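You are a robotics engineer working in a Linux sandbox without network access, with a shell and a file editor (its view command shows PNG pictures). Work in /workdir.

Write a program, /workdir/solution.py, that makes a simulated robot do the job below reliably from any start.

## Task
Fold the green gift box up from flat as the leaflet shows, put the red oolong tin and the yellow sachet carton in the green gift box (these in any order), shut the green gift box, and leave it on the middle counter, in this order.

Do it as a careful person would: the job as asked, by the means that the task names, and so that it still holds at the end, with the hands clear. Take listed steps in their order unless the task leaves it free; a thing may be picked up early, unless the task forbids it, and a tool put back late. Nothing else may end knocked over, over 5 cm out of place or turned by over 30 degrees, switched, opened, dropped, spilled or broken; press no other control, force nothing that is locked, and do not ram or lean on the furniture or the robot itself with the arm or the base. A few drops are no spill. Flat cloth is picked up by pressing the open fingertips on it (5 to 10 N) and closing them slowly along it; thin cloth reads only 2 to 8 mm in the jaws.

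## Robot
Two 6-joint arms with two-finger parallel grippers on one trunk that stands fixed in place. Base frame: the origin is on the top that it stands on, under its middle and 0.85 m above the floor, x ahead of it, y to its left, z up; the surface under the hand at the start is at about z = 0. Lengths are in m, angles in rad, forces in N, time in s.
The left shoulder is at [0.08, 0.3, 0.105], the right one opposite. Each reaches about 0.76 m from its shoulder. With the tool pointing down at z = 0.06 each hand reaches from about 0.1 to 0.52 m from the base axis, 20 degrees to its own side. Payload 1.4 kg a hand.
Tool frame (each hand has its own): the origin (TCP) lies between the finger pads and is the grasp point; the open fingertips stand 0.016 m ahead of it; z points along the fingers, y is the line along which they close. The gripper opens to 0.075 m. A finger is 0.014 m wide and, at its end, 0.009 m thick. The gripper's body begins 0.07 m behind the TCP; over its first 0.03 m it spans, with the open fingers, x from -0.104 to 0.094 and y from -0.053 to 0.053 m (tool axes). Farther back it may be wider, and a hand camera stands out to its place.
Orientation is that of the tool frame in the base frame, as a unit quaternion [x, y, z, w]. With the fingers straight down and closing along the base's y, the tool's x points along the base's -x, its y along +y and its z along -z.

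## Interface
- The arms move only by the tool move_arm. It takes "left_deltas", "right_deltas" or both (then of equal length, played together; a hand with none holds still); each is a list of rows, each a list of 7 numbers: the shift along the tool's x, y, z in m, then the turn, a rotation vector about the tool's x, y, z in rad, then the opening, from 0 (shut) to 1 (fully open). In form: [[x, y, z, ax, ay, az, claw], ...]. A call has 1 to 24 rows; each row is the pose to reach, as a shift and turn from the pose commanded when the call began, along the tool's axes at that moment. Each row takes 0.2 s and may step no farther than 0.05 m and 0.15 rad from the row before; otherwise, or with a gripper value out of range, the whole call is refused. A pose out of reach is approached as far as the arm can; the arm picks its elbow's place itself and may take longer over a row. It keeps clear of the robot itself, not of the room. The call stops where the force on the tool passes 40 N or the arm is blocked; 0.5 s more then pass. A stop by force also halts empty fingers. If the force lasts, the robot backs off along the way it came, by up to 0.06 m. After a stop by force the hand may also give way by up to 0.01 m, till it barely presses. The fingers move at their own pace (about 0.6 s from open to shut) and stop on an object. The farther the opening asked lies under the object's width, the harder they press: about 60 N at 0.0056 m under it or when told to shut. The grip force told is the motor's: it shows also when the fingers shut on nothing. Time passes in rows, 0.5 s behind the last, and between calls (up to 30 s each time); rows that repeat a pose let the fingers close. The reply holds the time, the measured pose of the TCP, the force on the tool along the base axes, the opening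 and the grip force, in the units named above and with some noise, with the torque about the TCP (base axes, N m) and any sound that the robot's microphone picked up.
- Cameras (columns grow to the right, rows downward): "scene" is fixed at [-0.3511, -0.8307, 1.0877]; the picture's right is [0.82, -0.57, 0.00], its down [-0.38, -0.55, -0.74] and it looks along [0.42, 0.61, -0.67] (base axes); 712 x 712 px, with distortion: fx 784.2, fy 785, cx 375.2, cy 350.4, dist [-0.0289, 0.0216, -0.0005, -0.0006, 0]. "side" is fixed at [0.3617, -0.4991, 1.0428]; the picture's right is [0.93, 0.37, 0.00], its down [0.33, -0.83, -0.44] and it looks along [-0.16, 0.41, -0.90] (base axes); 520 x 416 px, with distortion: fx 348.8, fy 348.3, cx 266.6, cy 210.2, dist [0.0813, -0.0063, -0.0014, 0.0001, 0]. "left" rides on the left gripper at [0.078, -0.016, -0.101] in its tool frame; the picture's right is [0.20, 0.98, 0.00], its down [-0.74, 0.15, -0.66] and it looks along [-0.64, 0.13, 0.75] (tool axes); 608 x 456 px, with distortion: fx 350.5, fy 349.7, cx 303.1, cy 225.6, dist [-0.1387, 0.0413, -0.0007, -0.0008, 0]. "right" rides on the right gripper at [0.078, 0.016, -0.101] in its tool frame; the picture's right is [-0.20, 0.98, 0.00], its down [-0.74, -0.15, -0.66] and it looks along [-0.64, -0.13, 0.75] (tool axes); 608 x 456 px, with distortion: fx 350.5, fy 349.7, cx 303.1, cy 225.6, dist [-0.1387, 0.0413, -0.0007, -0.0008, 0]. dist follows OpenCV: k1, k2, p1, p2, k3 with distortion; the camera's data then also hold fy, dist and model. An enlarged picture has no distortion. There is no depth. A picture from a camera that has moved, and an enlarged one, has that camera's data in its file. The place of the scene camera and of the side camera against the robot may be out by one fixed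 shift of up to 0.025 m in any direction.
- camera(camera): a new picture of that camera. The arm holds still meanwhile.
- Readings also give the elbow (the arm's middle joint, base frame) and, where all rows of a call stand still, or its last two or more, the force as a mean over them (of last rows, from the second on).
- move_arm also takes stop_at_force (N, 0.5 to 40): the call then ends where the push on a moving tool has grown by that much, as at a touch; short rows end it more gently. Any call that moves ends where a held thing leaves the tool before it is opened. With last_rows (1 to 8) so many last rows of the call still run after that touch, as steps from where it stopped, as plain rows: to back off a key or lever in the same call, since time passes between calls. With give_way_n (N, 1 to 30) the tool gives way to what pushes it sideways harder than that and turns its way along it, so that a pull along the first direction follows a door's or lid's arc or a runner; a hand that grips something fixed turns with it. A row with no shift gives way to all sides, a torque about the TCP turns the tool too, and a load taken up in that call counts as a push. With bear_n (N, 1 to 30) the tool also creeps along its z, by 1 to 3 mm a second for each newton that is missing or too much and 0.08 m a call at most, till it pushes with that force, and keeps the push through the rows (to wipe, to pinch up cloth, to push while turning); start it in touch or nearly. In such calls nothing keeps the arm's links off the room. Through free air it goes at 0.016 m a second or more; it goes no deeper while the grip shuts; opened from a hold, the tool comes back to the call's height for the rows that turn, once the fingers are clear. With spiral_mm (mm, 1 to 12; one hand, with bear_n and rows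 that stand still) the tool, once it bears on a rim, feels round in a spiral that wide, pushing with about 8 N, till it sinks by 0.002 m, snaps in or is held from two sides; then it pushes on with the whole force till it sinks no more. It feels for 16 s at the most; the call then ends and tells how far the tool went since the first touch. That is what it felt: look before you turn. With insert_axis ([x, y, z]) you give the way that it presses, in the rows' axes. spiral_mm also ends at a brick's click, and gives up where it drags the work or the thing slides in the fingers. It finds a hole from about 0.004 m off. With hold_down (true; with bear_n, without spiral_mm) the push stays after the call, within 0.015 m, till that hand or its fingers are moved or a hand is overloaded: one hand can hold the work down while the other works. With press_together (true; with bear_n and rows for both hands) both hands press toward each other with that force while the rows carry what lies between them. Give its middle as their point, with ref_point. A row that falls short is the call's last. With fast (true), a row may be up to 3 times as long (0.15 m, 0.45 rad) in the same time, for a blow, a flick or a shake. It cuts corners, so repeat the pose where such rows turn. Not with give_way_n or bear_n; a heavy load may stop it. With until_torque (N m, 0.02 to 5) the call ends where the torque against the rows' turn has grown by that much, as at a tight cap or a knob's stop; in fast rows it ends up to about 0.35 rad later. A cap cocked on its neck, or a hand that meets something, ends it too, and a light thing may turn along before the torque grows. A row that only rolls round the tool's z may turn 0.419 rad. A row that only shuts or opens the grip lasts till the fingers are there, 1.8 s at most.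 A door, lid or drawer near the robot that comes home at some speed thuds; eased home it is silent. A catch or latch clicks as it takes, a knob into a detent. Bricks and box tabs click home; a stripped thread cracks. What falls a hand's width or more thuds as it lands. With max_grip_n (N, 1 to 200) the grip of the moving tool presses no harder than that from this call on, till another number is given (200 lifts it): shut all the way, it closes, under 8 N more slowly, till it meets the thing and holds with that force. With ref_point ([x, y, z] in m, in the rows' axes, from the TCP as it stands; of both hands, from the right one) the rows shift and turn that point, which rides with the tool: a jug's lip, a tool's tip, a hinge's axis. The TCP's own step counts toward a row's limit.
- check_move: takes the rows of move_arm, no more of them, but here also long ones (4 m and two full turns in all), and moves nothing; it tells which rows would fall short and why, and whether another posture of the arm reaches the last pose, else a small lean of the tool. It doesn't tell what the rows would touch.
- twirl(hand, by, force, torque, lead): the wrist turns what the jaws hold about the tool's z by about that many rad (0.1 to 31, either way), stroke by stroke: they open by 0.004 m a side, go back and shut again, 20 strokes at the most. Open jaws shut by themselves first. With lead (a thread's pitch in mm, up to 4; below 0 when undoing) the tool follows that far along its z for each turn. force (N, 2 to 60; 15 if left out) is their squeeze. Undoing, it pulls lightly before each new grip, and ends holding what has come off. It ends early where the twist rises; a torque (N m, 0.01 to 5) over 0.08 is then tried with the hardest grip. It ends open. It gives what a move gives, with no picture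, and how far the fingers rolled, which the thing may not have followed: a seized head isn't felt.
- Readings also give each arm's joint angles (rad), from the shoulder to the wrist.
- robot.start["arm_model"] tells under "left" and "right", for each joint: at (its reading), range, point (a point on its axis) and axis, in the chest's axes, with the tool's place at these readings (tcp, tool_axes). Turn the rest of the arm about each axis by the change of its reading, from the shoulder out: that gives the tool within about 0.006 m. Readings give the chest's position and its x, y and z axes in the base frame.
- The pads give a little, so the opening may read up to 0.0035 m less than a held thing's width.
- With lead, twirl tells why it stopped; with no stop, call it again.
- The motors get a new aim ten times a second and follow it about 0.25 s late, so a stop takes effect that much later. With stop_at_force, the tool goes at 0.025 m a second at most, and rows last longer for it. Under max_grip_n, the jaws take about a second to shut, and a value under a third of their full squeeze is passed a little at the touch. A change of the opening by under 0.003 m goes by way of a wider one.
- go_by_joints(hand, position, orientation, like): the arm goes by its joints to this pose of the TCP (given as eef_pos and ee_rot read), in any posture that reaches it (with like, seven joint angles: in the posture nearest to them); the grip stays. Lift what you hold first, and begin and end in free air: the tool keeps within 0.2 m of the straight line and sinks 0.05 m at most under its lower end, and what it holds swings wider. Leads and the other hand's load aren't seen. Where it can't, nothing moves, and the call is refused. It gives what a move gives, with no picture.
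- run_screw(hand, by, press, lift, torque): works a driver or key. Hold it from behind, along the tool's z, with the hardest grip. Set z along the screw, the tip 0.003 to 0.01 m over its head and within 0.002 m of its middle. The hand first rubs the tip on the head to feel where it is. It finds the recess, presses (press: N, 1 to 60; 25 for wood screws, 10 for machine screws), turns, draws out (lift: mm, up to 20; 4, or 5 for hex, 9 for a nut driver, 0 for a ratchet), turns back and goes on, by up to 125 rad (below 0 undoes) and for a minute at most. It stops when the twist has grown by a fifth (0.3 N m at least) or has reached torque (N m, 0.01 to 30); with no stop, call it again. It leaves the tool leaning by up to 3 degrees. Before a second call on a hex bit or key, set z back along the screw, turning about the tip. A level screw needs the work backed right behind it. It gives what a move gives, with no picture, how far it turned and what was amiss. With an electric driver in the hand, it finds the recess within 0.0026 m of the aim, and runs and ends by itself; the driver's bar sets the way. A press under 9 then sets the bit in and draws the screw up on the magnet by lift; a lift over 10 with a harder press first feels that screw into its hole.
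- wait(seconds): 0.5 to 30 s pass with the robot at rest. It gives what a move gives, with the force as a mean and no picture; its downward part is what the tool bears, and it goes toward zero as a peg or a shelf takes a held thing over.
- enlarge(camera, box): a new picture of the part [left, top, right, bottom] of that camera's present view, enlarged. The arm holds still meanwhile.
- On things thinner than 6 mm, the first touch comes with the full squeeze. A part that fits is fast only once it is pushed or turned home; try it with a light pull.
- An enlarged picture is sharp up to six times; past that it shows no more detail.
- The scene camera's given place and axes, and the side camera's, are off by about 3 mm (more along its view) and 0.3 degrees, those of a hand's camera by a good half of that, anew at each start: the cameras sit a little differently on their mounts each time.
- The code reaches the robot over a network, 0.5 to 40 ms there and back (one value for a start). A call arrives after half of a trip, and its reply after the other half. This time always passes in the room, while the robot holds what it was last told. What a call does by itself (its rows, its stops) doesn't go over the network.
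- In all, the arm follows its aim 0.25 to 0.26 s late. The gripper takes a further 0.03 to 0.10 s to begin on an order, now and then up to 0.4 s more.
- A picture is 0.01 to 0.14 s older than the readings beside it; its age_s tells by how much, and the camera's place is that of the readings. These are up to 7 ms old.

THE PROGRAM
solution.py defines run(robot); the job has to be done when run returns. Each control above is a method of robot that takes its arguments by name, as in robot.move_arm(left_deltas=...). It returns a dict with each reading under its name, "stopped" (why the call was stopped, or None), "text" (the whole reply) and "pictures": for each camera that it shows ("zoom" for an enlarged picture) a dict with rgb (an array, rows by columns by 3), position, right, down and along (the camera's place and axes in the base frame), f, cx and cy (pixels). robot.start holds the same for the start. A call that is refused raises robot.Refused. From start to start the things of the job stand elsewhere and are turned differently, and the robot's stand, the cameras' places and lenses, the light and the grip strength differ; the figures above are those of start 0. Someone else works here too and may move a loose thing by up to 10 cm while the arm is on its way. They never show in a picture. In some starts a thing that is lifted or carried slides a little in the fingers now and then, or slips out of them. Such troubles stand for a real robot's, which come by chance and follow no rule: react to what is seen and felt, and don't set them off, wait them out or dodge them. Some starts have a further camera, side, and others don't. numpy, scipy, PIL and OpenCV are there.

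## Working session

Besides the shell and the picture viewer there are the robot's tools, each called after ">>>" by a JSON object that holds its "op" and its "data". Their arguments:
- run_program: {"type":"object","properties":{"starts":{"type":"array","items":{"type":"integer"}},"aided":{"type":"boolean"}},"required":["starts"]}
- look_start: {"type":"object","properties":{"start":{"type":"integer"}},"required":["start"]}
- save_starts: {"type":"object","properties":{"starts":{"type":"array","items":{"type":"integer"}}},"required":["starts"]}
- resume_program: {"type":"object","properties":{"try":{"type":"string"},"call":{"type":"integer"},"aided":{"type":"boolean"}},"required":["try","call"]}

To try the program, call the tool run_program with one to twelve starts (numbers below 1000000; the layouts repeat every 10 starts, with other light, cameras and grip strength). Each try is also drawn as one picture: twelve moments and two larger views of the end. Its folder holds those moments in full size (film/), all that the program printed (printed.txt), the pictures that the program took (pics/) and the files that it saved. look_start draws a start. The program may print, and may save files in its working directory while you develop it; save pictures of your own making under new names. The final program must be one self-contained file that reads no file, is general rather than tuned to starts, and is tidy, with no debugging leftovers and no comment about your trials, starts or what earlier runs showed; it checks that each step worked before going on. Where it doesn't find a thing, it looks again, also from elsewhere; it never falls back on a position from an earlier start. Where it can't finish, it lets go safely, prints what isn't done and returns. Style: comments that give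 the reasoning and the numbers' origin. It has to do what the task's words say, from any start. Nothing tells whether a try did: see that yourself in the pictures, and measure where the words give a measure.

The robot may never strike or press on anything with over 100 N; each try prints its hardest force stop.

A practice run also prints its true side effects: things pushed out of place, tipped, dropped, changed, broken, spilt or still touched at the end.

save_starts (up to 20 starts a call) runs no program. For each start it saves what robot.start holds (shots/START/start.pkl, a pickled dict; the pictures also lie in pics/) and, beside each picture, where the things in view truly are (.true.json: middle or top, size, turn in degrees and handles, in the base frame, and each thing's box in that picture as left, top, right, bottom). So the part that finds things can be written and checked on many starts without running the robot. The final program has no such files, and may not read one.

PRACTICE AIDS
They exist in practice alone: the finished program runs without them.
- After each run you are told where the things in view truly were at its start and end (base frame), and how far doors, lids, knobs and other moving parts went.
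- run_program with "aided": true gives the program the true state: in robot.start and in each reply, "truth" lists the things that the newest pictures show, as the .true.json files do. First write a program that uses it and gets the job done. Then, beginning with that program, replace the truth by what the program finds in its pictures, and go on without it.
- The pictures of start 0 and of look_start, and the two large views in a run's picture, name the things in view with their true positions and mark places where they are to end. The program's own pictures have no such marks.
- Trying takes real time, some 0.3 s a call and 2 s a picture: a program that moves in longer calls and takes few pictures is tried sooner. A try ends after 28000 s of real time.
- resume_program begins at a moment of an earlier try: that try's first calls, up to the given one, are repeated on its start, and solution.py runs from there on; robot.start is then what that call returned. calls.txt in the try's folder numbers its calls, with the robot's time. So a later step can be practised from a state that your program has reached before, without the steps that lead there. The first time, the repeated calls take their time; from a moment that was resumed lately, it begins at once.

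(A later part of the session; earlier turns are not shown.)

```bash
cd /workdir; cat src/e_bench.py; cat dev/off.py; cat dev/steps.sh dev/lg.sh dev/mk.sh
```

```text
# ---------------------------------------------------------------------------------- looking and holding

HAND_AT = {1: 'left', -1: 'right'}
SHUT_TIP = grid((-7, 7), (-8, 8), [16])    # corners of the shut fingertips, as the task gives them


def against(angles, panel, point, R, opening=0, anchor=TIP):
    """The pose (box frame) that has the fingers just touch a panel's outer face, near a point of the blank."""
    T = fold(angles)[panel]
    tool = at(apply(T, [*point, 0]), R, anchor)
    u, v, z = apply(inv(T) @ tool, fingers(opening)).T
    beside, radii = lookup(OUTSIDE[NAMES.index(panel)], u, v), RADII[:IN_FINGERS]
    depth = z + np.sqrt(np.maximum(radii ** 2 - beside ** 2, 0))
    return pose(-T[:3, 2] * np.max(depth[beside < radii], initial=0)) @ tool


def inward(angles, panel):
    """The way (box frame) in which a push folds this panel."""
    return fold(angles)[panel][:3, 2]


def rim(angles, box=np.eye(4)):
    """Points every 9 mm along the cut edges."""
    return carry(stacked(fold(angles, box))[RIM_PANEL[::3]], RIM_POINT[::3])


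def standing(point, R):
    """Shut fingertips with their lowest corner on the level of that point."""
    return up(R[2] @ TIP - np.min(SHUT_TIP @ R[2])) @ at(point, R)


class Bench(Motion):
    """What all steps share: finding things, choosing where to look from, and holding the box."""

    def __init__(self, robot):
        super().__init__(robot)
        self.holder = None    # the hand that holds the box, and where
        self.packed = []

    def box(self):
        return flat(*self.world.state[[0, 1, 5]])

    def before_leaflet(self, distance, most):
        """An x that keeps this distance from the leaflet's foot."""
        return min(most, self.world.leaflet[0] - distance) if self.world.leaflet else most

    def follow(self, hand, *ways, box=None, **options):
        """Like move, with poses and forces in the box's frame."""
        B = self.box() if box is None else box
        self.move(hand, *[(None if T is None else B @ T, opening, None if force is None else B[:3, :3] @ force)
                          for T, opening, force in map(as_way, ways)], **options)

    def parking(self, hand):
        """Out of the way; stretched out, an arm also hides less from the fixed cameras."""
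        options = [at([x, 340 * SIGN[hand], 95], aimed(0, 0, 180)) for x in (370, 300, 230)]
        return options[np.argmax(np.minimum(self.room(hand, [self.posture(hand, T)[0] for T in options], OPEN), 35))]

    def park(self, *hands):
        for hand in hands:
            T = self.parking(hand)
            if np.any(np.greater(gap(self.tool(hand), T), (25, 10))):
                self.travel(hand, T)

    # Looking.

    def viewpoints(self, hand, target, room=18):
        """Poses with room to spare whose camera has the target in the half of its picture above the fingers."""
        options = []
        for azimuth, elevation, distance in grid(range(0, 360, 30), (32, 46, 60), (230, 290)):
            R = aimed(azimuth + 180, 64 - elevation, azimuth)    # the target lies 26 degrees off the fingers' line
            eye = target + distance * turn(np.cross(heading(azimuth), Z), elevation) @ heading(azimuth)
            T = at(eye, R, self.mounts[hand][:3, 3])
            q, margin = self.posture(hand, T)
            if margin > .16:
                options.append((T, q))
        if not options:
            return []
        spare = self.room(hand, [q for _, q in options], self.arms[hand].opening)
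        return [option for option, left in zip(options, spare) if left > room]

    def sight(self, hand, T, points, poses, others):
        """The rays from this hand's camera, were the tool at T, to the points; zero for those it can't see."""
        wide = self.wide[hand]
        wide.pose = T @ self.mounts[hand]
        rays = points - wide.pose[:3, 3]
        far = norm(rays, axis=1)
        rays, pixels = rays / far[:, None], wide.pixels(points)
        seen = (pixels > 25).all(1) & (pixels < wide.size - 25).all(1) & (cast(poses, wide.pose[:3, 3], rays)[0] > far - 6)
        centres = np.r_[apply(T, np.r_[fingers(self.width(hand)), PALM[:20, :3]]), others] - wide.pose[:3, 3]
        radii, along = np.r_[RADII[:IN_FINGERS + 20], RADII] + 4, rays @ centres.T
        seen &= ~np.any((np.sum(centres ** 2, 1) - along ** 2 < radii ** 2) & (along > 0) & (along < far[:, None]), 1)
        return rays * seen[:, None]

    def face(self, hand, target, points, worth=lambda rays: rays.any(1).sum(), used=(), room=18):
        """Takes the hand's camera to where the rays to these points are worth most (by default: where it sees most
        of them), and not near a posture used before. It stays where it is if that is nearly as good."""
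        poses, others = fold(self.world.angles, self.world.box), self.body(OTHER[hand])[0]
        here = self.tool(hand), self.posture(hand, self.tool(hand))[0]
        options = [here] + self.viewpoints(hand, target, room)
        merit = np.array([worth(self.sight(hand, T, points, poses, others)) for T, _ in options]) + 1e-6
        merit = merit / merit.max() - [.15 * (i > 0) + .1 * norm(q - here[1]) for i, (_, q) in enumerate(options)]
        merit += [min([1.3] + [norm(q - old) for old in used]) for _, q in options]
        for best in np.argsort(-merit)[:3]:
            if best == 0 or self.way_is_free(hand, options[best][0]):
                break
        return self.posture(hand, self.tool(hand))[0]

    def way_is_free(self, hand, T):
        try:
            self.travel(hand, T)
        except Blocked:
            return False
        return True

    def look(self, hands=(), ranges=(), earlier=()):
        """Fits the box to enlarged pictures of the fixed cameras and to those of these hands."""
        corners = outlines(fold(self.world.angles, self.world.box)).reshape(-1, 3)
        close = [*earlier, *[self.view(hand) for hand in hands]]
        known = self.world.state.copy(), self.world.covariance.copy()
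        views = [self.view(source, corners) for source in self.fixed]
        self.world.update(views + close, dict(ranges))
        if self.world.agreement < POOR_FIT:    # it may have been moved out of the enlarged part
            self.world.state, self.world.covariance = known
            self.world.update([self.view(source, corners, 130) for source in self.fixed] + close, dict(ranges), anew=True)
            if self.world.agreement < POOR_FIT and not close:    # or an arm hides it, and a closer look must tell
                self.world.state, self.world.covariance = known
        return close

    def inspect(self, hand, outcomes):
        """Measures creases after a step. outcomes gives the least, the likely and the largest angle of each."""
        self.world.expect(angles={name: likely for name, (_, likely, _) in outcomes.items()})
        ranges = {name: (low, high) for name, (low, _, high) in outcomes.items()}
        wanted = list(outcomes)[:2]    # the others merely may have changed on the way
        views, used, panels = [], [], RIM_PANEL[::3]
        for _ in range(3):
            frames = stacked(fold(self.world.angles, self.world.box))[panels]
            points, groups = carry(frames, RIM_POINT[::3]), [panels == NAMES.index(name) for name in wanted]

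            def worth(rays):    # a panel's turn shows best in rays along it
                shows = np.sum(np.cross(rays, frames[:, :3, 2]) ** 2, 1)
                return sum(np.sqrt(shows[group].sum()) for group in groups) + .25 * np.sqrt(rays.any(1).sum())

            used.append(self.face(hand, points[np.any(groups, 0)].mean(0), points, worth, used))
            views = self.look([hand], ranges, views)
            if self.world.agreement > POOR_FIT and all(self.world.spread(name) < 4 for name in wanted):
                return

    def approach(self, hand, T, standoff, opening):
        """Stands off a pose of the box's frame, and makes sure that the box and its panels there are where they were."""
        B, before = self.box(), rim(self.world.angles)
        self.travel(hand, B @ pose(standoff) @ T, opening)
        self.look([hand])
        shifts = length(rim(self.world.angles) - before)[length(before - apply(T, TIP)) < 45]
        if np.any(np.greater(gap(B, self.box()), (15, 7))) or shifts.max(initial=0) > 9 or self.world.agreement < POOR_FIT:
            raise Trouble('the box is not as it was')
        self.follow(hand, pose(standoff) @ T)

    def get_bearings(self):
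        """Finds the blank, and calibrates each arm with its camera's pictures of it from varied postures."""
        world = self.world
        world.find_blank([self.wide[source] for source in self.fixed])
        views = [world.beyond_blank(view) for view in self.wide.values()]
        for hand in HANDS:    # straight back from where the leaflet and the wall are
            T = self.tool(hand)
            self.move(hand, pose([min(0, 250 - T[0, 3]), 0, 0]) @ T, step=35)
        if world.agreement < GOOD_FIT:
            world.find_blank([self.view(source) for source in self.fixed])
        if world.agreement < POOR_FIT:
            raise Trouble('the flat green box is not to be seen')
        # Until the leaflet has been seen in full, it is taken to stand all along the blank's far end.
        world.leaflet = rim({}, world.box)[:, 0].max(), -600, 600
        for hand in HANDS:
            used, good = [], 0
            for i, (u, v) in enumerate([(200, 0), (150, 100), (0, -150), (150, -100), (0, 150), (-60, 0)] * 2):
                points = apply(world.box, RIM_POINT[::3])
                # Until an arm is calibrated it may be 25 mm off, and the blank's place as much again.
                q = self.face(hand, apply(world.box, [u, v, 0]), points,
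                              lambda rays: min(rays.any(1).sum(), 60), used, room=max(50 - 10 * good - 2 * i, 28))
                if any(norm(q - old) < .2 for old in used):
                    continue
                used.append(q)
                view = self.view(hand)
                if world.calibrate(view):
                    views.append(world.beyond_blank(view))
                    good += 1
                elif len(used) % 2 == 0:
                    self.look(ranges={})
                if good == 6:
                    break
            if good < 3:
                raise Trouble(f'the {hand} arm could not be calibrated')
            self.park(hand)
        self.look()
        wide = [self.view(source) for source in self.fixed]
        world.find_leaflet(views + [world.beyond_blank(view) for view in wide])
        for name in ITEMS:
            self.note_item(name, world.find_item(wide, name))

    def note_item(self, name, T):
        self.world.items.pop(name, None)
        if T is not None:
            self.world.items[name] = T

    def locate(self, name, hand=None):
        """Looks for an item where it was, then over the whole counter, and then with the hands' cameras too."""
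        close, T = [self.view(hand)] if hand else [], self.world.items.get(name)
        if T is not None:
            T = self.world.find_item(close + [self.view(source, T[None, :3, 3], 170) for source in self.fixed], name)
        if T is None:
            T = self.world.find_item(close + [self.view(source) for source in self.fixed], name)
        for x, y in grid((260, 130), (-200, 200, -400, 400)):
            if T is None:
                searcher, spots = HAND_AT[np.sign(y)], grid((-60, 0, 60), (-60, 0, 60), [10]) + [x, y, 0]
                self.face(searcher, np.array([x, y, 0]), spots)
                T = self.world.find_item([self.view(source) for source in (searcher, *self.fixed)], name)
        self.note_item(name, T)
        if T is None:
            raise Trouble(f'the {name} is not to be seen')
        return T

    # Holding. The card is too light to stay put while a crease is bent.

    def holds(self, hand, where):
        return self.holder == (hand, where)

    def pin(self, hand, point, force, *orientations):
        """Presses the shut fingertips on a panel that lies flat, in the first orientation that has room."""
        if self.holds(hand, point):
            return
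        self.release()
        T = max((standing([*point, CARD], R) for R in orientations),
                key=lambda T: self.ease(hand, self.box() @ T, 0, force=-force * Z))
        self.approach(hand, T, 14 * Z, 0)
        self.holder = hand, point
        T = self.box() @ T
        self.move(hand, way(up(self.feel({hand: T})[hand]) @ T, force=-force * Z))

    def pinch(self, hand, T, where, standoff=35, opening=28):
        """Slides the open jaws over a panel and shuts them. T is in the box's frame."""
        self.release()
        self.approach(hand, T, -standoff * T[:3, 2], opening)
        self.follow(hand, T, step=10)
        self.shut_on_card(hand, T, where)

    def shut_on_card(self, hand, T, where, **options):
        self.holder = hand, where
        self.follow(hand, way(T, 0), rest=4, **options)
        if not .7 < self.width(hand) < 7:    # the pads give, so 3 mm of card read less
            raise Trouble(f'the jaws missed the {where}')

    def hold_front(self, hand, to, force=9):
        """Pinches the front wall from one side, sets it upright, slides the box to a place and presses it down."""
        side = SIGN[hand]
        along = 34 if 'outer' + LETTER[side] in self.world.locked else 48    # clear of a finished side wall

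        def grip(angle):
            return about(HINGE['front'][0], HINGE['front'][1] * (angle - 90)) @ at(
                [-HALF_DEPTH, side * along, 39], aimed(270, 38, 90, side))

        if not self.holds(hand, 'front wall'):
            self.release()
            self.park(OTHER[hand])
            self.pinch(hand, grip(self.world.angles['front']), 'front wall')
        elif gap(self.box(), to)[0] < 25:
            return
        self.follow(hand, way(grip(89), force=-2 * Z), way(force=-force * Z), box=to, step=12, twist=2.3, rest=1)
        self.world.expect(to, {'front': 89})
        self.look()

    def release(self):
        if self.holder:
            (hand, where), self.holder = self.holder, None
            self.withdraw(hand, *((28, 45) if isinstance(where, str) else (0, 22)))

    def withdraw(self, hand, opening, distance):
        """Ends any push, opens the jaws and draws the fingers back along their length, as far as the arm can."""
        T = self.tool(hand)
        while distance > 5 and self.posture(hand, T @ up(-distance))[1] < .03:
            distance -= 5
        self.move(hand, way(T, force=NIL), way(opening=opening), *[way()] * (2 * (opening > 0)), T @ up(-distance), step=12)


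# offline helpers for the new program
import sys,glob,pickle,json,time,os
for _f in sorted(glob.glob('/workdir/src/*.py')): exec(compile(open(_f).read(),_f,'exec'))
np.set_printoptions(precision=1,suppress=True,linewidth=200)
TRUE={'front wall':'front','back wall':'back','lid':'lid','tuck flap':'tuck'}
for _s,_k in (('left','L'),('right','R')): TRUE.update({_s+' '+a:b+_k for a,b in (('front ear','front ear'),('back ear','back ear'),('lid wing','wing'),('outer wall','outer'),('wall top','top'),('inner wall','inner'))})
def from_truth(th):
    b=th['green gift box']; return np.array([b['centre'][0]*1e3,b['centre'][1]*1e3,b['yaw']+90]),{v:th['green gift box '+k]['now'] for k,v in TRUE.items() if 'green gift box '+k in th}
def rd(r,h): return pose(np.array(r[h+'_eef_pos'])*1e3,Rotation.from_quat(r[h+'_ee_rot']).as_matrix())
def shot(s):
    r=pickle.load(open('/workdir/shots/%d/start.pkl'%s,'rb')); th={}
    for f in sorted(glob.glob('/workdir/shots/%d/pics/*.true.json'%s)):
        j=json.load(open(f)); j=j if isinstance(j,list) else j.get('things',j)
        for t in j: th[t['name']]=t
    return r,th
def unraw(raw):
    return View({**raw['picture'], 'rgb': np.ascontiguousarray(cv2.imdecode(raw['jpg'], 1)[..., ::-1])}, raw['source'], raw['tint'], raw['robot_balls'], raw['mount'])
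def looks(run,n,kind='date'):
    f=open('/workdir/runs/%s/lk_%d_%s.pkl'%(run,n,kind),'rb'); out=[]
    while True:
        try: out.append(pickle.load(f))
        except EOFError: return out
def world_of(d):
    W=World(); W.__dict__.update(pickle.loads(d) if isinstance(d,bytes) else pickle.loads(pickle.dumps(d))); return W
def short(n): return n.replace('front ear', 'fe').replace('back ear', 'be').replace('outer', 'o').replace('inner', 'i').replace('wing', 'w').replace('top', 't').replace('front', 'F').replace('back', 'B')
def wrong(W,L,lim=5):
    b,a=from_truth(L['truth']); e=W.angles
    for k in 'LR':
        if 'top'+k in a and 'inner'+k in a: a['inner'+k]+=a.pop('top'+k); e['inner'+k]+=e['top'+k]
    return {short(n):(round(e[n]),round(a[n])) for n in a if abs(e[n]-a[n])>lim}
def paint(W,v):
    im=(255*(v.rgb/255)**.6).astype(np.uint8).copy(); im[v.hidden>.5]=im[v.hidden>.5]*[.7,.7,1]
    poses=fold(W.angles,W.box); fr=stacked(poses)
    for p in v.pixels(carry(fr[RIM_PANEL],RIM_POINT)):
        if abs(p).max()<3000: cv2.circle(im,tuple(map(int,p)),1,(255,0,255),-1)
    i,L,n=W.edges(v,poses)
    for p in v.pixels(carry(fr[i],L)): cv2.circle(im,tuple(map(int,p)),2,(255,0,0),-1)
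    return im
def sheet(ims,cols=3,w=600,out='/tmp/m.png'):
    ims=[cv2.resize(i,(w,int(w*i.shape[0]/i.shape[1])),interpolation=cv2.INTER_AREA) for i in ims]; h=max(i.shape[0] for i in ims)
    S=np.zeros((h*-(-len(ims)//cols),w*min(cols,len(ims)),3),np.uint8)
    for j,i in enumerate(ims): S[j//cols*h:j//cols*h+i.shape[0],j%cols*w:j%cols*w+w]=i if i.ndim==3 else i[...,None]
    cv2.imwrite(out,S[...,::-1])
#!/bin/bash
for d in /workdir/runs/$1*; do echo "== ${d##*start}: $(grep -E "======|TROUBLE" $d/log.txt | sed -E 's/^ *([0-9]+) +[0-9.]+ ====== /\1:/; s/ cpu [0-9]+//; s/^ *[0-9]+ +[0-9.]+ TROUBLE (.{0,40}).*/!!\1/' | tr '\n' ' ')"; done
#!/bin/bash
# lg.sh RUN_START from to [width]
awk -v a=$2 -v b=$3 '$1>=a && $1<=b' /workdir/runs/$1*/log.txt | grep -v "wait<checkpoint" | sed -E 's/(\| )?head pan, tilt: \[[^]]*\]//; s/ +/ /g; s/\[ /[/g; s/ cpu[0-9.]+$//; s/ move / /; s/stops so far: [0-9]+, the hardest at [0-9]+ N( \|)?//; s/; the commanded pose is now the measured one//; s/\(the readings are from after the stop\)//; s/take_route<//; s/ n0 / /; s/UPDATE/U/; s/travel<way_is_free<face/face/' | cut -c1-${4:-200}
#!/bin/bash
# mk.sh [dev|final]  -> solution.py
cd /workdir; mkdir -p bak/src; cp src/*.py bak/src/
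python3 - "$@" <<'P'
import glob,sys
s='\n\n'.join(open(f).read().rstrip()+'\n' for f in sorted(glob.glob('src/*.py')))
if sys.argv[1:2]!=['final']:
    s+='\n\n'+open('dev/wrap.py').read()+'\n'+'\n'.join(sys.argv[2:])+'\n'
open('solution.py','w').write(s)
P
python3 dev/undef.py solution.py
```

```bash
cd /workdir; ls runs | tail -30; cat dev/bt.py; python3 dev/bt.py 095; python3 dev/bt.py 093; dev/steps.sh 095_start164; dev/steps.sh 095_start165
```

```text
092_start143
092_start144
092_start145
092_start146
092_start147
092_start148
092_start149
093_start150
093_start151
093_start152
093_start153
093_start154
093_start155
093_start156
093_start157
093_start158
093_start159
094_start159
095_start160
095_start161
095_start162
095_start163
095_start164
095_start165
095_start166
095_start167
095_start168
095_start169
095_start174
095_start179
import glob,re,sys
for f in sorted(glob.glob('/workdir/runs/%s*/log.txt'%sys.argv[1])):
    L=[re.sub(r' +',' ',l).replace('[ ','[') for l in open(f).read().split('\n')]
    for i,l in enumerate(L):
        if 'wait<lift_edge<break_top' in l and 'checkpoint' not in l:
            Fs=[re.search(r'F\[(.*?)\]',x).group(1) if 'F[' in x else '?' for x in L[i-4:i]]
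            m=re.search(r'\{(.*)\}',L[i-1]); hand=re.search(r' ([lr])\d+ ',L[i-1]).group(1)
            print(f[14:-8],l.split()[0],hand,Fs[1:],m and m.group(1))
095_start160 230 l ['2 2 0', '-2 3 -4', '-3 4 -1'] tL4
095_start160 250 l ['-4 9 -2', '0 6 -3', '-3 5 -2'] box252,-39,0 tL44 iL14
095_start160 370 r ['-6 -7 0', '0 -3 -3', '-1 -5 -1'] box248,40,0 tR39 iR14
095_start161 231 l ['4 3 1', '1 7 -4', '-2 6 0'] tL38 iL14
095_start161 352 r ['3 -4 1', '-1 -4 -4', '-3 -6 -2'] tR38 iR14
095_start162 212 l ['-6 7 0', '2 6 -2', '-3 5 -2'] tL39 iL14
095_start162 352 r ['-2 -4 1', '-2 -6 -3', '-2 -5 -2'] tR42 iR14
095_start163 227 l ['6 5 6', '-1 3 -4', '-4 2 -2'] None
095_start163 247 l ['0 4 0', '-1 6 -4', '-4 5 -2'] tL40 iL14
095_start163 368 r ['-1 -6 -1', '-3 -4 -3', '-3 -5 -2'] tR38 iR14
095_start164 231 l ['2 8 0', '-4 7 -2', '-2 6 0'] tL39 iL14
095_start165 233 l ['6 5 1', '-1 5 -3', '-3 5 -2'] tL40 iL14
095_start165 356 r ['-2 -9 1', '2 -3 -2', '-4 -6 -1'] tR41 iR14
095_start166 220 l ['2 2 0', '0 5 -4', '-4 4 -2'] None
095_start166 240 l ['-7 11 0', '0 5 -3', '-3 6 0'] tL41 iL14
095_start166 368 r ['4 0 0', '2 -2 -1', '-3 -6 -2'] tR40 iR14
095_start167 211 l ['2 2 0', '1 5 -3', '-2 6 -1'] tL38 iL14
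095_start167 331 r ['4 -3 0', '-1 -3 -3', '-1 -6 0'] tR40 iR14
095_start168 213 l ['-2 7 -2', '0 3 -4', '-1 5 -1'] tL41 iL14
095_start168 335 r ['-3 -4 -1', '0 -4 -4', '-2 -5 -2'] tR41 iR14
095_start169 251 l ['-3 6 0', '-4 7 -2', '-1 7 -1'] tL38 iL14
095_start169 374 r ['3 -1 1', '-2 -3 -4', '-3 -6 -1'] tR39 iR14
095_start174 208 l ['4 3 0', '2 5 -2', '-3 7 -1'] tL38 iL14
095_start174 337 r ['-3 -6 1', '-1 -5 -4', '-2 -6 -2'] tR40 iR15
095_start179 233 l ['4 2 2', '0 5 -4', '-3 5 0'] tL41 iL14
095_start179 360 r ['-5 -7 -1', '-1 -4 -3', '-2 -6 0'] tR40 iR14
093_start150 206 l ['1 3 0', '-1 3 -2', '-3 7 1'] tL41 iL15
093_start150 329 r ['3 -2 2', '1 -4 -4', '-3 -6 0'] tR42 iR15
093_start151 212 l ['-3 8 0', '-2 5 -2', '-2 9 2'] tL39 iL15
093_start151 336 r ['-4 -9 -1', '-1 -4 -4', '-2 -7 1'] tR39 iR16
093_start152 213 l ['-1 7 -2', '-1 6 -3', '-2 5 -1'] tL43 iL15
093_start152 332 r ['0 -5 -1', '-3 -4 -3', '-2 -7 2'] tR42 iR15
093_start153 209 l ['0 5 0', '-5 6 -2', '-3 8 2'] tL35 iL21
093_start153 329 r ['-5 -5 0', '0 -5 -3', '-1 -7 1'] tR40 iR15
093_start154 204 l ['-4 8 -1', '0 6 -4', '-2 7 1'] tL41 iL15
093_start154 329 r ['-4 -6 0', '2 -5 -4', '-3 -6 0'] tR42 iR15
093_start155 211 l ['0 4 -1', '0 4 -4', '-3 8 0'] tL33 iL21
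093_start155 330 r ['-5 -8 -1', '0 -3 -5', '-3 -7 -1'] tR41 iR15
093_start156 209 l ['2 6 1', '-1 4 -3', '-2 7 1'] tL37 iL18
093_start156 329 r ['-2 -4 2', '0 -6 -2', '-2 -6 0'] tR41 iR15
093_start157 230 l ['-2 4 0', '-1 6 -4', '-4 6 2'] tL42 iL15
093_start157 350 r ['0 -6 -1', '0 -3 -4', '-2 -7 1'] tR42 iR15
093_start158 216 l ['0 7 4', '0 4 -4', '-3 7 0'] tL41 iL14
093_start158 335 r ['-5 -7 -2', '-4 -6 -2', '-3 -6 0'] tR40 iR14
093_start159 232 l ['0 9 2', '0 4 -4', '-2 7 2'] tL16 iL42
== 164: 35:set_aside carton 55:lift_tuck 77:lift_tuck 89:raise_lid 117:lift_front 138:lift_front 152:fold_back 177:fold_back !!the box is not as it was fold_back:1799> 205:break_top 1 242:fold_ear 1 back 264:fold_ear 1 front 275:raise_side 1 291:set_back_upright 1 301:set_back_upright 1 311:roll_side 1 328:set_back_upright 1 338:press_ridge 1 350:roll_side 1 369:set_back_upright 1 379:press_ridge 1 391:roll_side 1 410:set_back_upright 1 420:press_ridge 1 432:roll_side 1 452:set_back_upright 1 462:press_ridge 1 474:roll_side 1 494:set_back_upright 1 504:press_ridge 1 516:roll_side 1 535:set_back_upright 1 545:press_ridge 1 557:roll_side 1 576:set_back_upright 1 586:press_ridge 1 598:roll_side 1 617:set_back_upright 1 627:press_ridge 1 639:roll_side 1 658:set_back_upright 1 
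== 165: 32:set_aside carton 52:pull_back 63:lift_tuck 85:lift_tuck 97:raise_lid 125:lift_front 147:lift_front 161:fold_back 187:break_top 1 !!the box is not as it was break_top:1821> 207:break_top 1 243:fold_ear 1 back 266:fold_ear 1 front 278:raise_side 1 294:set_back_upright 1 305:roll_side 1 328:break_top -1 367:fold_ear -1 back 389:fold_ear -1 front 400:raise_side -1 419:roll_side -1 443:seat_tab -1 462:seat_tab -1 471:seat_tab -1 481:pack carton 505:pack tin 527:fold_wing 1 553:fold_wing -1 579:fold_wing -1 594:shut_lid !!the box is not as it was shut_lid:2177>a 619:shut_lid 643:None 
```

```bash
cd /workdir; sed -n 150,493p src/c_vision.py
```

```text
        return pose(x[:3], spin([x[3], x[4], 0]) @ turn(Z, x[5]))

    @property
    def angles(self):
        return dict(zip(CREASES, self.state[SLOT['creases']]))

    def calibration(self, hand):
        return self.state[SLOT[hand]]

    def spread(self, crease):
        i = 6 + CREASES.index(crease)
        return self.covariance[i, i] ** .5

    def expect(self, box=None, angles=()):
        if box is not None:
            self.state[:6] = [*box[:2, 3], 0, 0, 0, bearing(box[:3, 0])]
        for name, angle in dict(angles).items():
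            self.state[6 + CREASES.index(name)] = angle

    def forget(self, box_spread, crease_spreads):
        """The box may have moved: start it afresh, level on the counter, and keep the calibration."""
        self.state[2:5] = 0
        self.covariance[:22], self.covariance[:, :22] = 0, 0
        self.covariance[:22, :22] = np.diag(np.r_[box_spread, crease_spreads] ** 2.)

    def camera(self, view, state, wobble=np.zeros(6)):
        """True pose of a view's camera; wobble is what the calibration leaves unexplained in it."""
        part = state[SLOT[view.source]]
        if view.mount is None:
            return pose(view.given[:3, 3] + part[:3] + wobble[:3], spin(part[3:] + wobble[3:]) @ view.given[:3, :3])
        tool = true_tool(view.source, part, view.joints)
        return pose(wobble[:3]) @ about(tool[:3, 3], wobble[3:]) @ tool @ view.mount @ pose(
            view.mount[:3, :3].T @ part[15:18], spin(part[18:]))

    def prepare(self, view, wobble=np.zeros(6)):
        view.pose = self.camera(view, self.state, wobble)
        view.mask_robot()
        view.hidden = np.maximum(view.hidden, view.solid('tin', 'carton'))
        doubt = np.zeros_like(view.hidden)
        if self.leaflet is not None:    # its pictures are green too
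            foot, right, left = self.leaflet
            sheet = [[foot + LEAFLET_LEAN * z, y, z] for z, ys in ((0, (right, left)), (265, (left, right)))
                     for y in np.linspace(*ys, 8)]
            cv2.fillConvexPoly(doubt, np.int32(np.clip(view.pixels(sheet), -9000, 9000)), .6)
        view.weight = view.evidence('box', doubt)

    # Coarse searches by silhouette: they bring the model within reach of the fit to edges.

    def place(self, views, steps, start=None):
        """Shifts and turns the box on the counter to where its silhouette fits best."""
        local = outlines(fold(self.angles))[0]
        start = self.state[[0, 1, 5]] if start is None else start

        def merit(options):
            shapes = carry(flats(options)[:, None, None], local)
            return sum(view.overlap(shapes, view.weight) for view in views) - 3 * norm(options - start, axis=1)

        best = climb(merit, start, steps)
        self.state[[0, 1, 5]] = best
        return merit(best[None])[0]

    def aim(self, view):
        """The wobble that turns a hand camera's picture onto the box, before that arm is calibrated."""
        shapes, placed = outlines(fold(self.angles, self.box)), view.pose
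        pivot = true_tool(view.source, self.calibration(view.source), view.joints)[:3, 3]

        def merit(options):
            turned = [apply(about(placed[:3, 3], -placed[:3, :3] @ option), shapes[0]) for option in options]
            return view.overlap(np.array(turned), view.weight) - 10 * norm(options, axis=1)

        vector = placed[:3, :3] @ climb(merit, NIL, (4, 1.5))
        return np.r_[apply(about(placed[:3, 3], vector), pivot) - pivot, vector]

    def scan(self, views, ranges, expected):
        """Tries one crease, or two together, through their ranges: the faces must lie on green, and
        the cut edges, which show a panel even in front of another one, must not."""
        creases, step = list(ranges), 2 if len(ranges) == 1 else 6
        options = grid(*[expected[name] + step * np.arange((low - expected[name]) // step, (high - expected[name]) / step + 1)
                         for name, (low, high) in ranges.items()])
        moving = HANGS_ON[:, [CREASES.index(name) for name in creases]].any(1)
        still = [name for name, moves in zip(NAMES, moving) if not moves]
        poses = fold({**self.angles, **dict(zip(creases, options.T))}, self.box)
        shapes = outlines(poses, [name for name in NAMES if name not in still])
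        rim = np.flatnonzero(moving[RIM_PANEL])[::len(creases) ** 2]
        frames = stacked(poses)[:, RIM_PANEL[rim]]
        points, outward = carry(frames, RIM_POINT[rim]), swing(frames, RIM_OUT[rim])
        merit = -100 * np.minimum(((options - [expected[name] for name in creases]) / 20) ** 2, 2).sum(1)
        for view in views:
            rest = next(view.draw(outlines(poses, still)))
            merit += view.overlap(shapes, view.weight, rest)
            rays = points - view.pose[:3, 3]
            far = norm(rays, axis=2)
            rays /= far[..., None]
            pixels = view.pixels(points)
            green = view.sample(view.colour['box'], pixels, .5)
            gain = np.maximum(-np.sum(rays * outward, 2), 0) * view.sample(rest, pixels / CELL)
            gain *= (1 - green) * (1 - view.sample(view.hidden, pixels)) - green
            counts = np.nonzero(gain)
            gain[counts] *= cast(poses, view.pose[:3, 3], rays[counts], still)[0] > far[counts] - 2
            merit += 2 * CARD * RIM_STEP * len(creases) ** 2 * gain.sum(1)
        self.expect(angles=zip(creases, options[np.argmax(merit)]))

    # The fine fit.

    @staticmethod
    def edges(view, poses):
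        """Where this view should show a green face bordering on something else: along cut edges, and along
        creases that stand against the background. Gives panel numbers, points and normals in the picture."""
        eye, frames = view.pose[:3, 3], stacked(poses)
        eyes = np.einsum('nji,nj->ni', frames[:, :3, :3], eye - frames[:, :3, 3])
        upper = RIM_POINT + np.outer(np.sign(eyes[RIM_PANEL, 2] - CARD / 2) * CARD / 2, Z)
        flank = np.cross(FOLD_AXIS, eyes[FOLD_PARENT] - FOLD_POINT)
        flank /= norm(flank, axis=1, keepdims=True)
        panels, twins = np.r_[RIM_PANEL, FOLD_PARENT, FOLD_PARENT], np.r_[RIM_PANEL, FOLD_PANEL, FOLD_PANEL]
        local = np.r_[upper, FOLD_POINT + flank * CARD / 2, FOLD_POINT - flank * CARD / 2]
        points = carry(frames[panels], local)
        pixels = view.pixels(points)
        along = view.pixels(points + swing(frames[panels], np.r_[np.cross(RIM_OUT, Z), FOLD_AXIS, FOLD_AXIS])) - pixels
        outward = view.pixels(points + swing(frames[panels], np.r_[RIM_OUT, flank, -flank])) - pixels
        normal = np.c_[-along[:, 1], along[:, 0]] / (norm(along, axis=1, keepdims=True) + 1e-9)
        normal *= np.sign(np.sum(normal * outward, 1))[:, None]
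        keep = np.flatnonzero((pixels > 6).all(1) & (pixels < view.size - 7).all(1) & (norm(along, axis=1) > .15)
                              & (view.sample(view.hidden, pixels + 5 * normal) < .5))
        cut = panels[keep] == twins[keep]
        inward = np.where(cut, 2.5, 2.5 + CARD / view.scale(frames[0, :3, 3]))[:, None]
        probes = np.r_[pixels[keep] - inward * normal[keep], pixels[keep] + 2 * normal[keep]]
        _, who, face = (part.reshape(2, -1) for part in cast(poses, eye, view.rays(probes)))
        own = (who[0] == panels[keep]) | (who[0] == twins[keep])
        keep = keep[own & face[0] & np.where(cut, ~face[1], who[1] < 0)]
        return panels[keep], local[keep], normal[keep]

    @staticmethod
    def seek(view, pixels, normal, reach):
        """How far along each normal the green ends (pixels), and whether it does so within reach."""
        steps = np.arange(-np.ceil(reach) - 4, np.ceil(reach) + 4.1, .5)
        line = pixels[:, None] + steps[:, None] * normal[:, None]
        green, chroma = view.sample(view.colour['box'], line), view.sample(view.chroma, line)
        ends = (green[:, 3:-13] > .5) & (np.minimum(green[:, 10:-6], green[:, 13:-3]) < .5)
        strength = np.sqrt(np.maximum(chroma[:, 6:-10] - chroma[:, 10:-6], 0)) * ends * (1 - .5 * abs(steps[8:-8]) / (reach + 1))
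        rows, best = np.arange(len(line)), np.argmax(strength, 1)
        near = best[:, None] + np.arange(4, 12)
        slope = np.maximum(chroma[rows[:, None], near] - chroma[rows[:, None], near + 1], 0) ** 2 + 1e-9
        return np.sum(slope * (steps[near] + .25), 1) / slope.sum(1), strength[rows, best] > 0

    def fit(self, views, prior, reaches=(7, 4.5, 3, 2, 2), wobbles=None):
        """Fits the whole state to the edges in these views, starting from the present state."""
        size = STATE + 6 * len(views)
        loose = [[.2] * 3 + [.01] * 3 if view.mount is None else [.7] * 3 + [.25] * 3 for view in views]
        known = np.diag(np.r_[np.zeros(STATE), np.ravel(loose) ** -2.])
        known[:STATE, :STATE] = np.linalg.inv(self.covariance)
        prior = np.r_[prior, np.zeros(size - STATE)]
        x = np.r_[self.state, np.zeros(size - STATE) if wobbles is None else np.ravel(wobbles)]
        own = [np.arange(STATE + 6 * i, STATE + 6 * i + 6) for i in range(len(views))]
        motions = [self.camera_motion(view, x, columns) for view, columns in zip(views, own)]
        for round_, reach in enumerate(reaches):
            self.state = x[:STATE]
            poses = fold(self.angles, self.box)
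            for view, columns in zip(views, own):
                view.pose = self.camera(view, x, x[columns])
            if round_ % 2 == 0:
                edges = [self.edges(view, poses) for view in views]
            parts = [self.residuals(view, poses, *edge, motion, reach) for view, edge, motion in zip(views, edges, motions)]
            error, slopes, found = map(np.concatenate, zip(*parts))
            change = np.zeros(size)
            for _ in range(4):    # Cauchy weights; an edge point counts as good to about 1 mm
                weight = found / (1 + ((error + slopes @ change) / max(.6, reach / 4)) ** 2)
                information = known + (slopes.T * weight) @ slopes
                change = np.linalg.solve(information, known @ (prior - x) - (slopes.T * weight) @ error)
            x = x + change
        self.state, self.covariance = x[:STATE], np.linalg.inv(information)[:STATE, :STATE]
        found &= abs(error + slopes @ change) < 1
        moving = np.minimum((slopes[:, SLOT['creases']] / .4) ** 2, 1)    # in full from 23 mm off the crease
        self.agreement = found.sum() / (len(found) + 10)
        return Fit(self.agreement, found.sum(), found.sum() - (~found).sum(), found @ moving, ~found @ moving,
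                   self.state, self.covariance)

    def camera_motion(self, view, x, columns):
        """How each entry of the state shifts and turns a view's camera: 6 x entries, in mm and degrees."""
        motion, base = np.zeros((6, len(x))), self.camera(view, x, x[columns])
        for i in np.r_[np.arange(STATE)[SLOT[view.source]], columns]:
            nudged = x + .1 * (np.arange(len(x)) == i)
            moved = self.camera(view, nudged, nudged[columns])
            motion[:, i] = np.r_[moved[:3, 3] - base[:3, 3], rotvec(moved[:3, :3] @ base[:3, :3].T)] / .1
        return motion

    def residuals(self, view, poses, panels, local, normal, motion, reach):
        """Distances (mm) from the model's edges to those seen, their slopes over the state, and which were seen."""
        points = carry(stacked(poses)[panels], local)
        shift, found = self.seek(view, view.pixels(points), normal, reach / view.scale(self.state[:3]) + .5)
        seen = apply(inv(view.pose), points)
        across = np.c_[normal, -np.sum(normal * seen[:, :2], 1) / seen[:, 2]] @ view.pose[:3, :3].T

        def rigid(pivot):
            return np.c_[across, np.radians(np.cross(points - pivot, across))]

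        slopes = -rigid(view.pose[:3, 3]) @ motion
        slopes[:, :6] = rigid(self.state[:3])
        moment = rigid(NIL)[:, 3:]
        for i, name in enumerate(CREASES):
            point, axis = apply(poses[name], HINGE[name][0]), poses[name][:3, :3] @ HINGE[name][1]
            slopes[:, 6 + i] = HANGS_ON[panels, i] * (moment @ axis + np.radians(across @ np.cross(point, axis)))
        return -shift * seen[:, 2] / view.focal[0], slopes, found

    def update(self, views, ranges, anew=False):
        """Fits the box to new views. The creases named are searched through their ranges; if the edges then
        agree badly, so is the box's place (anew: widely), and then any crease whose panel is not where expected."""
        self.expect(angles=self.locked)
        for view in views:
            self.prepare(view)
        expected, start, covariance = self.angles, self.state.copy(), self.covariance

        def attempt(ranges, steps=(), begin=start):
            loose = [name for name in CREASES if name in ranges and name not in self.locked]
            self.state, self.covariance = np.r_[begin[:22], start[22:]], covariance.copy()
            for view in views:
                view.pose = self.camera(view, self.state)
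            self.place(views, steps)
            for name in loose:
                chain = {'back': 'lid', 'lid': 'tuck', 'outerL': 'topL', 'outerR': 'topR'}.get(name)
                if chain in loose:
                    self.scan(views, {name: ranges[name], chain: ranges[chain]}, expected)
                self.scan(views, {name: ranges[name]}, expected)
            self.forget([10, 10, .4, .5, .5, 4], [1 if name in self.locked else 10 if name in loose else 3 for name in CREASES])
            fit = self.fit(views, self.state.copy())
            for i, name in enumerate(CREASES):    # a crease keeps the angle expected unless the edges show another
                if fit.shown[i] < max(fit.missed[i], ENOUGH):
                    self.state[6 + i], self.covariance[6 + i, 6 + i] = expected[name], 100
            return fit

        best = attempt(ranges)
        if best.agreement < GOOD_FIT:
            other = attempt(ranges, [[45, 45, 15]] * anew + [[14, 14, 6], [5, 5, 2]])
            best = other if other.agreement > best.agreement + .04 else best
        for _ in range(3):
            astray = {name: (max(min(expected[name] - 45, -10), -25), max(expected[name] + 45, 95))
                      for name, shown, missed in zip(CREASES, best.shown, best.missed)
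                      if name not in self.locked and missed > max(2 * shown, ENOUGH)}
            other = attempt({**ranges, **astray}, begin=best.state) if astray.items() - ranges.items() else best
            if other.lead < best.lead + 2 * ENOUGH:
                break
            best, ranges = other, {**ranges, **astray}
        self.agreement, self.state, self.covariance = best.agreement, best.state, best.covariance
        if self.agreement < GOOD_FIT:    # a poor fit must not spoil the calibration
            self.state[22:], self.covariance[22:, 22:] = start[22:], covariance[22:, 22:]
            self.covariance[:22, 22:], self.covariance[22:, :22] = 0, 0

    def green_beyond(self, views, angles):
        """Of the silhouette that the box would lose with these other angles: the mm2 that are green, and plain."""
        areas = np.zeros(2)
        for view in views:
            self.prepare(view)
            this, other = (next(view.draw(outlines(fold({**self.angles, **change}, self.box)))) for change in ({}, angles))
            weight = view.weight * this * (1 - cv2.dilate(other, np.ones((3, 3)))) * (CELL * view.scale(self.state[:3])) ** 2
            areas += np.maximum(weight, 0).sum(), np.maximum(-weight, 0).sum()
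        return areas

    def find_blank(self, views):
        """Searches the counter in front of the robot for the flat blank."""
        for view in views:
            self.prepare(view)
        local = outlines(fold({}))[0]
        options = grid(range(0, 321, 40), range(-200, 281, 40), range(-180, 180, 20))
        shapes = carry(flats(options)[:, None, None], local)
        merit = sum(view.overlap(shapes, view.weight) for view in views)
        steps = [[12, 12, 6], [4, 4, 2]]
        self.place(views, steps, max(options[np.argsort(-merit)[:4]], key=lambda start: self.place(views, steps, start)))
        self.forget([50, 50, .05, .03, .03, 20], np.full(16, .2))
        self.fit(views, self.state.copy(), (20, 12, 7, 4, 3, 2, 2))

    def calibrate(self, view):
        """Takes in a hand camera's picture of the blank while that lies still."""
        state, covariance = self.state.copy(), self.covariance
        self.prepare(view)
        wobble = self.aim(view)
        self.prepare(view, wobble)
        fit = self.fit([view], state, (12, 8, 5, 3, 2, 2), [wobble])
        if fit.agreement < GOOD_FIT or fit.found < 50:
            self.state, self.covariance = state, covariance
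            return False
        return True

    def beyond_blank(self, view):
        """A light copy of a view that holds only where it is green, and where not, apart from blank and robot."""
        self.prepare(view)
        blank = cv2.dilate(next(view.draw(outlines(fold(self.angles, self.box)))), np.ones((5, 5)))
        known, green = 1 - np.maximum(view.shrunk(view.hidden), blank), view.shrunk(view.colour['box'])
        light = copy.copy(view)
        light.colour, light.chroma, light.hidden = [known * green, known * (1 - green)], None, None
        return light

    def find_leaflet(self, views):
        """The leaning plane on which the green pictures seen from several places coincide."""
        spots, best = grid(range(-400, 601, 6), range(15, 230, 6)), (0, None)
        for view in views:
            view.pose = self.camera(view, self.state)
        for foot in range(280, 560, 4):
            points = np.c_[foot + LEAFLET_LEAN * spots[:, 1], spots]
            green, plain = np.array([[view.sample(part, (view.pixels(points) - 1) / CELL) for part in view.colour]
                                     for view in views]).sum(0)
            votes = green * (green - 1 - plain) / (green + plain + 1)
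            if np.maximum(votes, 0).sum() > best[0]:
                ys = spots[(votes > .3), 0]
                best = np.maximum(votes, 0).sum(), (foot, *np.percentile(ys, [1, 99]) + [-40, 40]) if len(ys) > 20 else None
        self.leaflet = best[1]

    def find_item(self, views, name, near=None, height=0):
        """Pose of the tin or the carton on the counter (or, near a point, that much above it), or None."""
        half = ITEMS[name] / 2
        corners = grid((-1, 1), (-1, 1), (-1, 1)) * half
        faces = corners[[[1, 3, 7, 5], [0, 1, 3, 2], [4, 5, 7, 6], [0, 1, 5, 4], [2, 3, 7, 6]]]
        weights, blobs = [], []
        for view in views:
            view.pose = self.camera(view, self.state)
            view.mask_robot()
            weights.append(view.evidence(name))
            # Print breaks up its colour, and where glare has burnt the picture out, the colour tells nothing.
            red = view.shrunk(view.rgb[..., 0])
            weights[-1] *= np.where(weights[-1] < 0, .4 * (red < .96 * red.max()), 1)
            spots = cv2.morphologyEx(np.uint8(weights[-1] > .3), cv2.MORPH_OPEN, np.ones((2, 2)))
            _, _, stats, middles = cv2.connectedComponentsWithStats(spots)
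            for area, ray in zip(stats[1:, 4], view.rays(middles[1:] * CELL + 1)):
                point = view.pose[:3, 3] + ray * (height + 12 - view.pose[2, 3]) / min(ray[2], -.01)
                within = -50 < point[0] < 550 and abs(point[1]) < 620 if near is None else norm((point - near)[:2]) < 60
                if within:
                    blobs.append((area * (CELL * view.scale(point)) ** 2, *point[:2]))
        if not blobs or max(blobs)[0] < 150:
            return None

        def covered(options):
            shapes = carry(flats(options, height + half[2])[:, None, None], faces)
            return sum(view.overlap(shapes, weight) for view, weight in zip(views, weights))

        options = grid(range(-30, 31, 10), range(-30, 31, 10), range(0, 180, 20)) + [*max(blobs)[1:], 0]
        last = np.array([[*T[:2, 3], bearing(T[:3, 0])] for known, T in self.items.items() if known == name]).reshape(-1, 3)

        def merit(options):    # where the pictures leave it open, the item has stayed where it was
            moved = [length(options[:, :2] - place[:2]) + abs(wrap(2 * (options[:, 2] - place[2]))) / 4 for place in last]
            return covered(options) - np.minimum(8 * sum(moved), 500)

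        options = np.r_[options, last]
        best = climb(merit, options[np.argmax(merit(options))], [[4, 4, 6], [1.5, 1.5, 2]])
        return flats(best[None], height + half[2])[0] if covered(best[None])[0] > 600 else None
```

```bash
cd /workdir; dev/lg.sh 095_start164 152 212 210
```

```text
 152 301.6 ====== fold_back cpu 58
 153 305.5 travel<park<fold_back l16 F[-4 -1 -3] w0.0 g40 
 154 311.2 travel<approach<pinch<fold_back r16 F[5 -1 -1] w30.0 g0 
 156 311.2 U[scri] fit 0.87 box [211.7 33.5 -26. ] err [0.7 -0.5 0. ] F 82 B 38 tuck 53
 157 312.8 approach<pinch<fold_back r1 F[5 -2 -1] w30.0 g0 
 158 314.3 pinch<fold_back r5 F[4 -3 -1] w30.0 g0 
 159 315.9 shut_on_card<pinch<fold_back r5 F[4 -2 0] w1.6 g52 {lid-0}
 160 321.3 fold_back r24 F[-1 1 5] w1.6 g51 {box240,67,4^1 B118}
 161 322.9 fold_back r5 F[0 0 4] w1.7 g52 {box246,68,3^1 B136}
 162 322.9 U[sc] fit 0.84 box [249.4 70.9 3.8] err [2.4 2.9 0.8] TILT1 F 82 B 124(136!) lid 19(-0!) tuck 48 wL 5(0)
 163 325.8 travel<approach<fold_back l8 F[5 -2 0] w0.0 g40 
 165 325.8 U[scle] fit 0.86 box [250.5 69.4 2.9] err [2.5 1.4 -0.1] TILT1 F 82 B 124(136!) lid 21(-0!) tuck 44(51) wL 5(0)
 166 327.3 approach<fold_back l1 F[-3 2 -1] w0.0 g40 
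 167 329.7 fold_back l9 F[6 -1 1] w0.0 g40 
 168 331.9 withdraw<release<fold_back r8 F[0 3 2] w27.8 g0 {box227,44,-5^8 B113 lid3}
 169 334.5 fold_back l10 F[6 1 6] w0.0 g39 {box215,40,-3^1 B124 beR-7}
 170 341.1 wait wait<fold_back 
 171 345.1 fold_back l17 F[0 -1 -3] w0.0 g40 {B118 beR-2}
 172 350.7 travel<park<fold_back r24 F[-5 0 -1] w27.7 g0 {box221,40,3 F77 B78}
 173 351.7 travel<park<fold_back r2 F[-6 1 -3] w27.7 g0 
 174 356.6 face<inspect<fold_back l14 F[0 2 4] w0.0 g40 
 176 356.6 U[scle] fit 0.89 box [223. 38.4 2.9] err [2. -1.6 -0.1] F 77 B 79 tuck 48 beR -3
 177 360.6 ====== fold_back cpu 68
 178 364.7 travel<park<fold_back l11 F[-4 -1 -1] w0.0 g40 
 179 370.0 travel<approach<pinch<fold_back r23 F[6 0 1] w29.6 g0 
 181 370.0 U[scri] fit 0.91 box [223. 39.1 3. ] err [2. -0.9 -0. ] F 77 B 79 tuck 48 tR 3
 182 371.6 approach<pinch<fold_back r1 F[6 1 0] w29.6 g0 
 183 373.1 pinch<fold_back r5 F[0 -2 4] w29.6 g0 
 184 374.7 shut_on_card<pinch<fold_back r5 F[-2 -1 2] w1.7 g52 
 185 378.7 fold_back r17 F[-1 -1 8] w1.8 g52 {box246,66,4 B136}
 186 378.7 U[sc] fit 0.89 box [247.7 65.7 4.5] err [1.7 -0.3 0.5] F 77 B 125(136!) lid 18(0!) tuck 43(51) wL 4(0) tR 3
 187 381.6 travel<approach<fold_back l8 F[2 0 1] w0.0 g40 {box249,65,3}
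 189 381.6 U[scle] fit 0.86 box [251.3 64.2 3.3] err [1.3 -0.8 0.3] F 77 B 135 lid 4(0) tuck 46(51) tR 3
 189 381.6 TROUBLE the box is not as it was fold_back:1799>approach:1432
 190 383.9 wait wait<let_go<recover<recover 
 191 384.7 let_go<recover<recover l1 F[4 -1 0] w0.0 g40 
 192 386.2 withdraw<let_go<recover<recover l5 F[0 0 -3] w0.0 g40 
 193 387.0 let_go<recover<recover r1 F[1 2 -1] w1.7 g52 {box250,66,3^2}
 194 389.0 withdraw<let_go<recover<recover r7 F[1 2 1] w27.0 g1 {box246,61,-2^24 B112 beR2}
 195 391.2 travel<park<park_if_possible<let_go<recover<recov l8 F[-2 -1 -2] w0.0 g40 {box248,59,-4^22}
 196 399.4 travel<park<park_if_possible<let_go<recover<recov r24 F[-6 0 -2] w26.9 g0 {box243,57,-10 beR-1}
 197 400.3 travel<park<park_if_possible<let_go<recover<recov r2 F[-6 1 -1] w26.9 g0 
 198 403.1 face<recover<recover l9 F[1 -1 2] w0.0 g40 {B77}
 199 407.3 face<recover<recover r16 F[5 2 3] w26.9 g0 {box235,61,-14 B82}
 202 407.3 U[scleri] fit 0.87 box [235.6 59.8 -14.5] err [0.6 -1.2 0.5] F 78 B 82 tuck 50 beR -3
 203 413.0 travel<park<park_if_possible<recover<recover l9 F[-4 0 -2] w0.0 g40 
 204 419.6 travel<park<park_if_possible<recover<recover r23 F[-5 1 -1] w26.9 g0 
 205 420.6 ====== break_top 1 cpu 81
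 206 426.8 travel<approach<pinch<hold_front<break_top r20 F[1 0 3] w27.7 g0 {B80}
 208 426.8 U[scri] fit 0.89 box [235.3 58.3 -15.2] err [1.3 -2.7 -0.2] F 77 B 81 tuck 49 beR -3
 209 428.1 approach<pinch<hold_front<break_top r1 F[1 -2 -2] w27.7 g0 
 210 429.4 pinch<hold_front<break_top r4 F[0 -2 1] w27.7 g0 
 211 431.0 shut_on_card<pinch<hold_front<break_top r5 F[-1 1 1] w2.4 g51 
 212 433.9 hold_front<break_top r12 F[1 2 0] w2.4 g52 {box248,-36,-1 F88}
```

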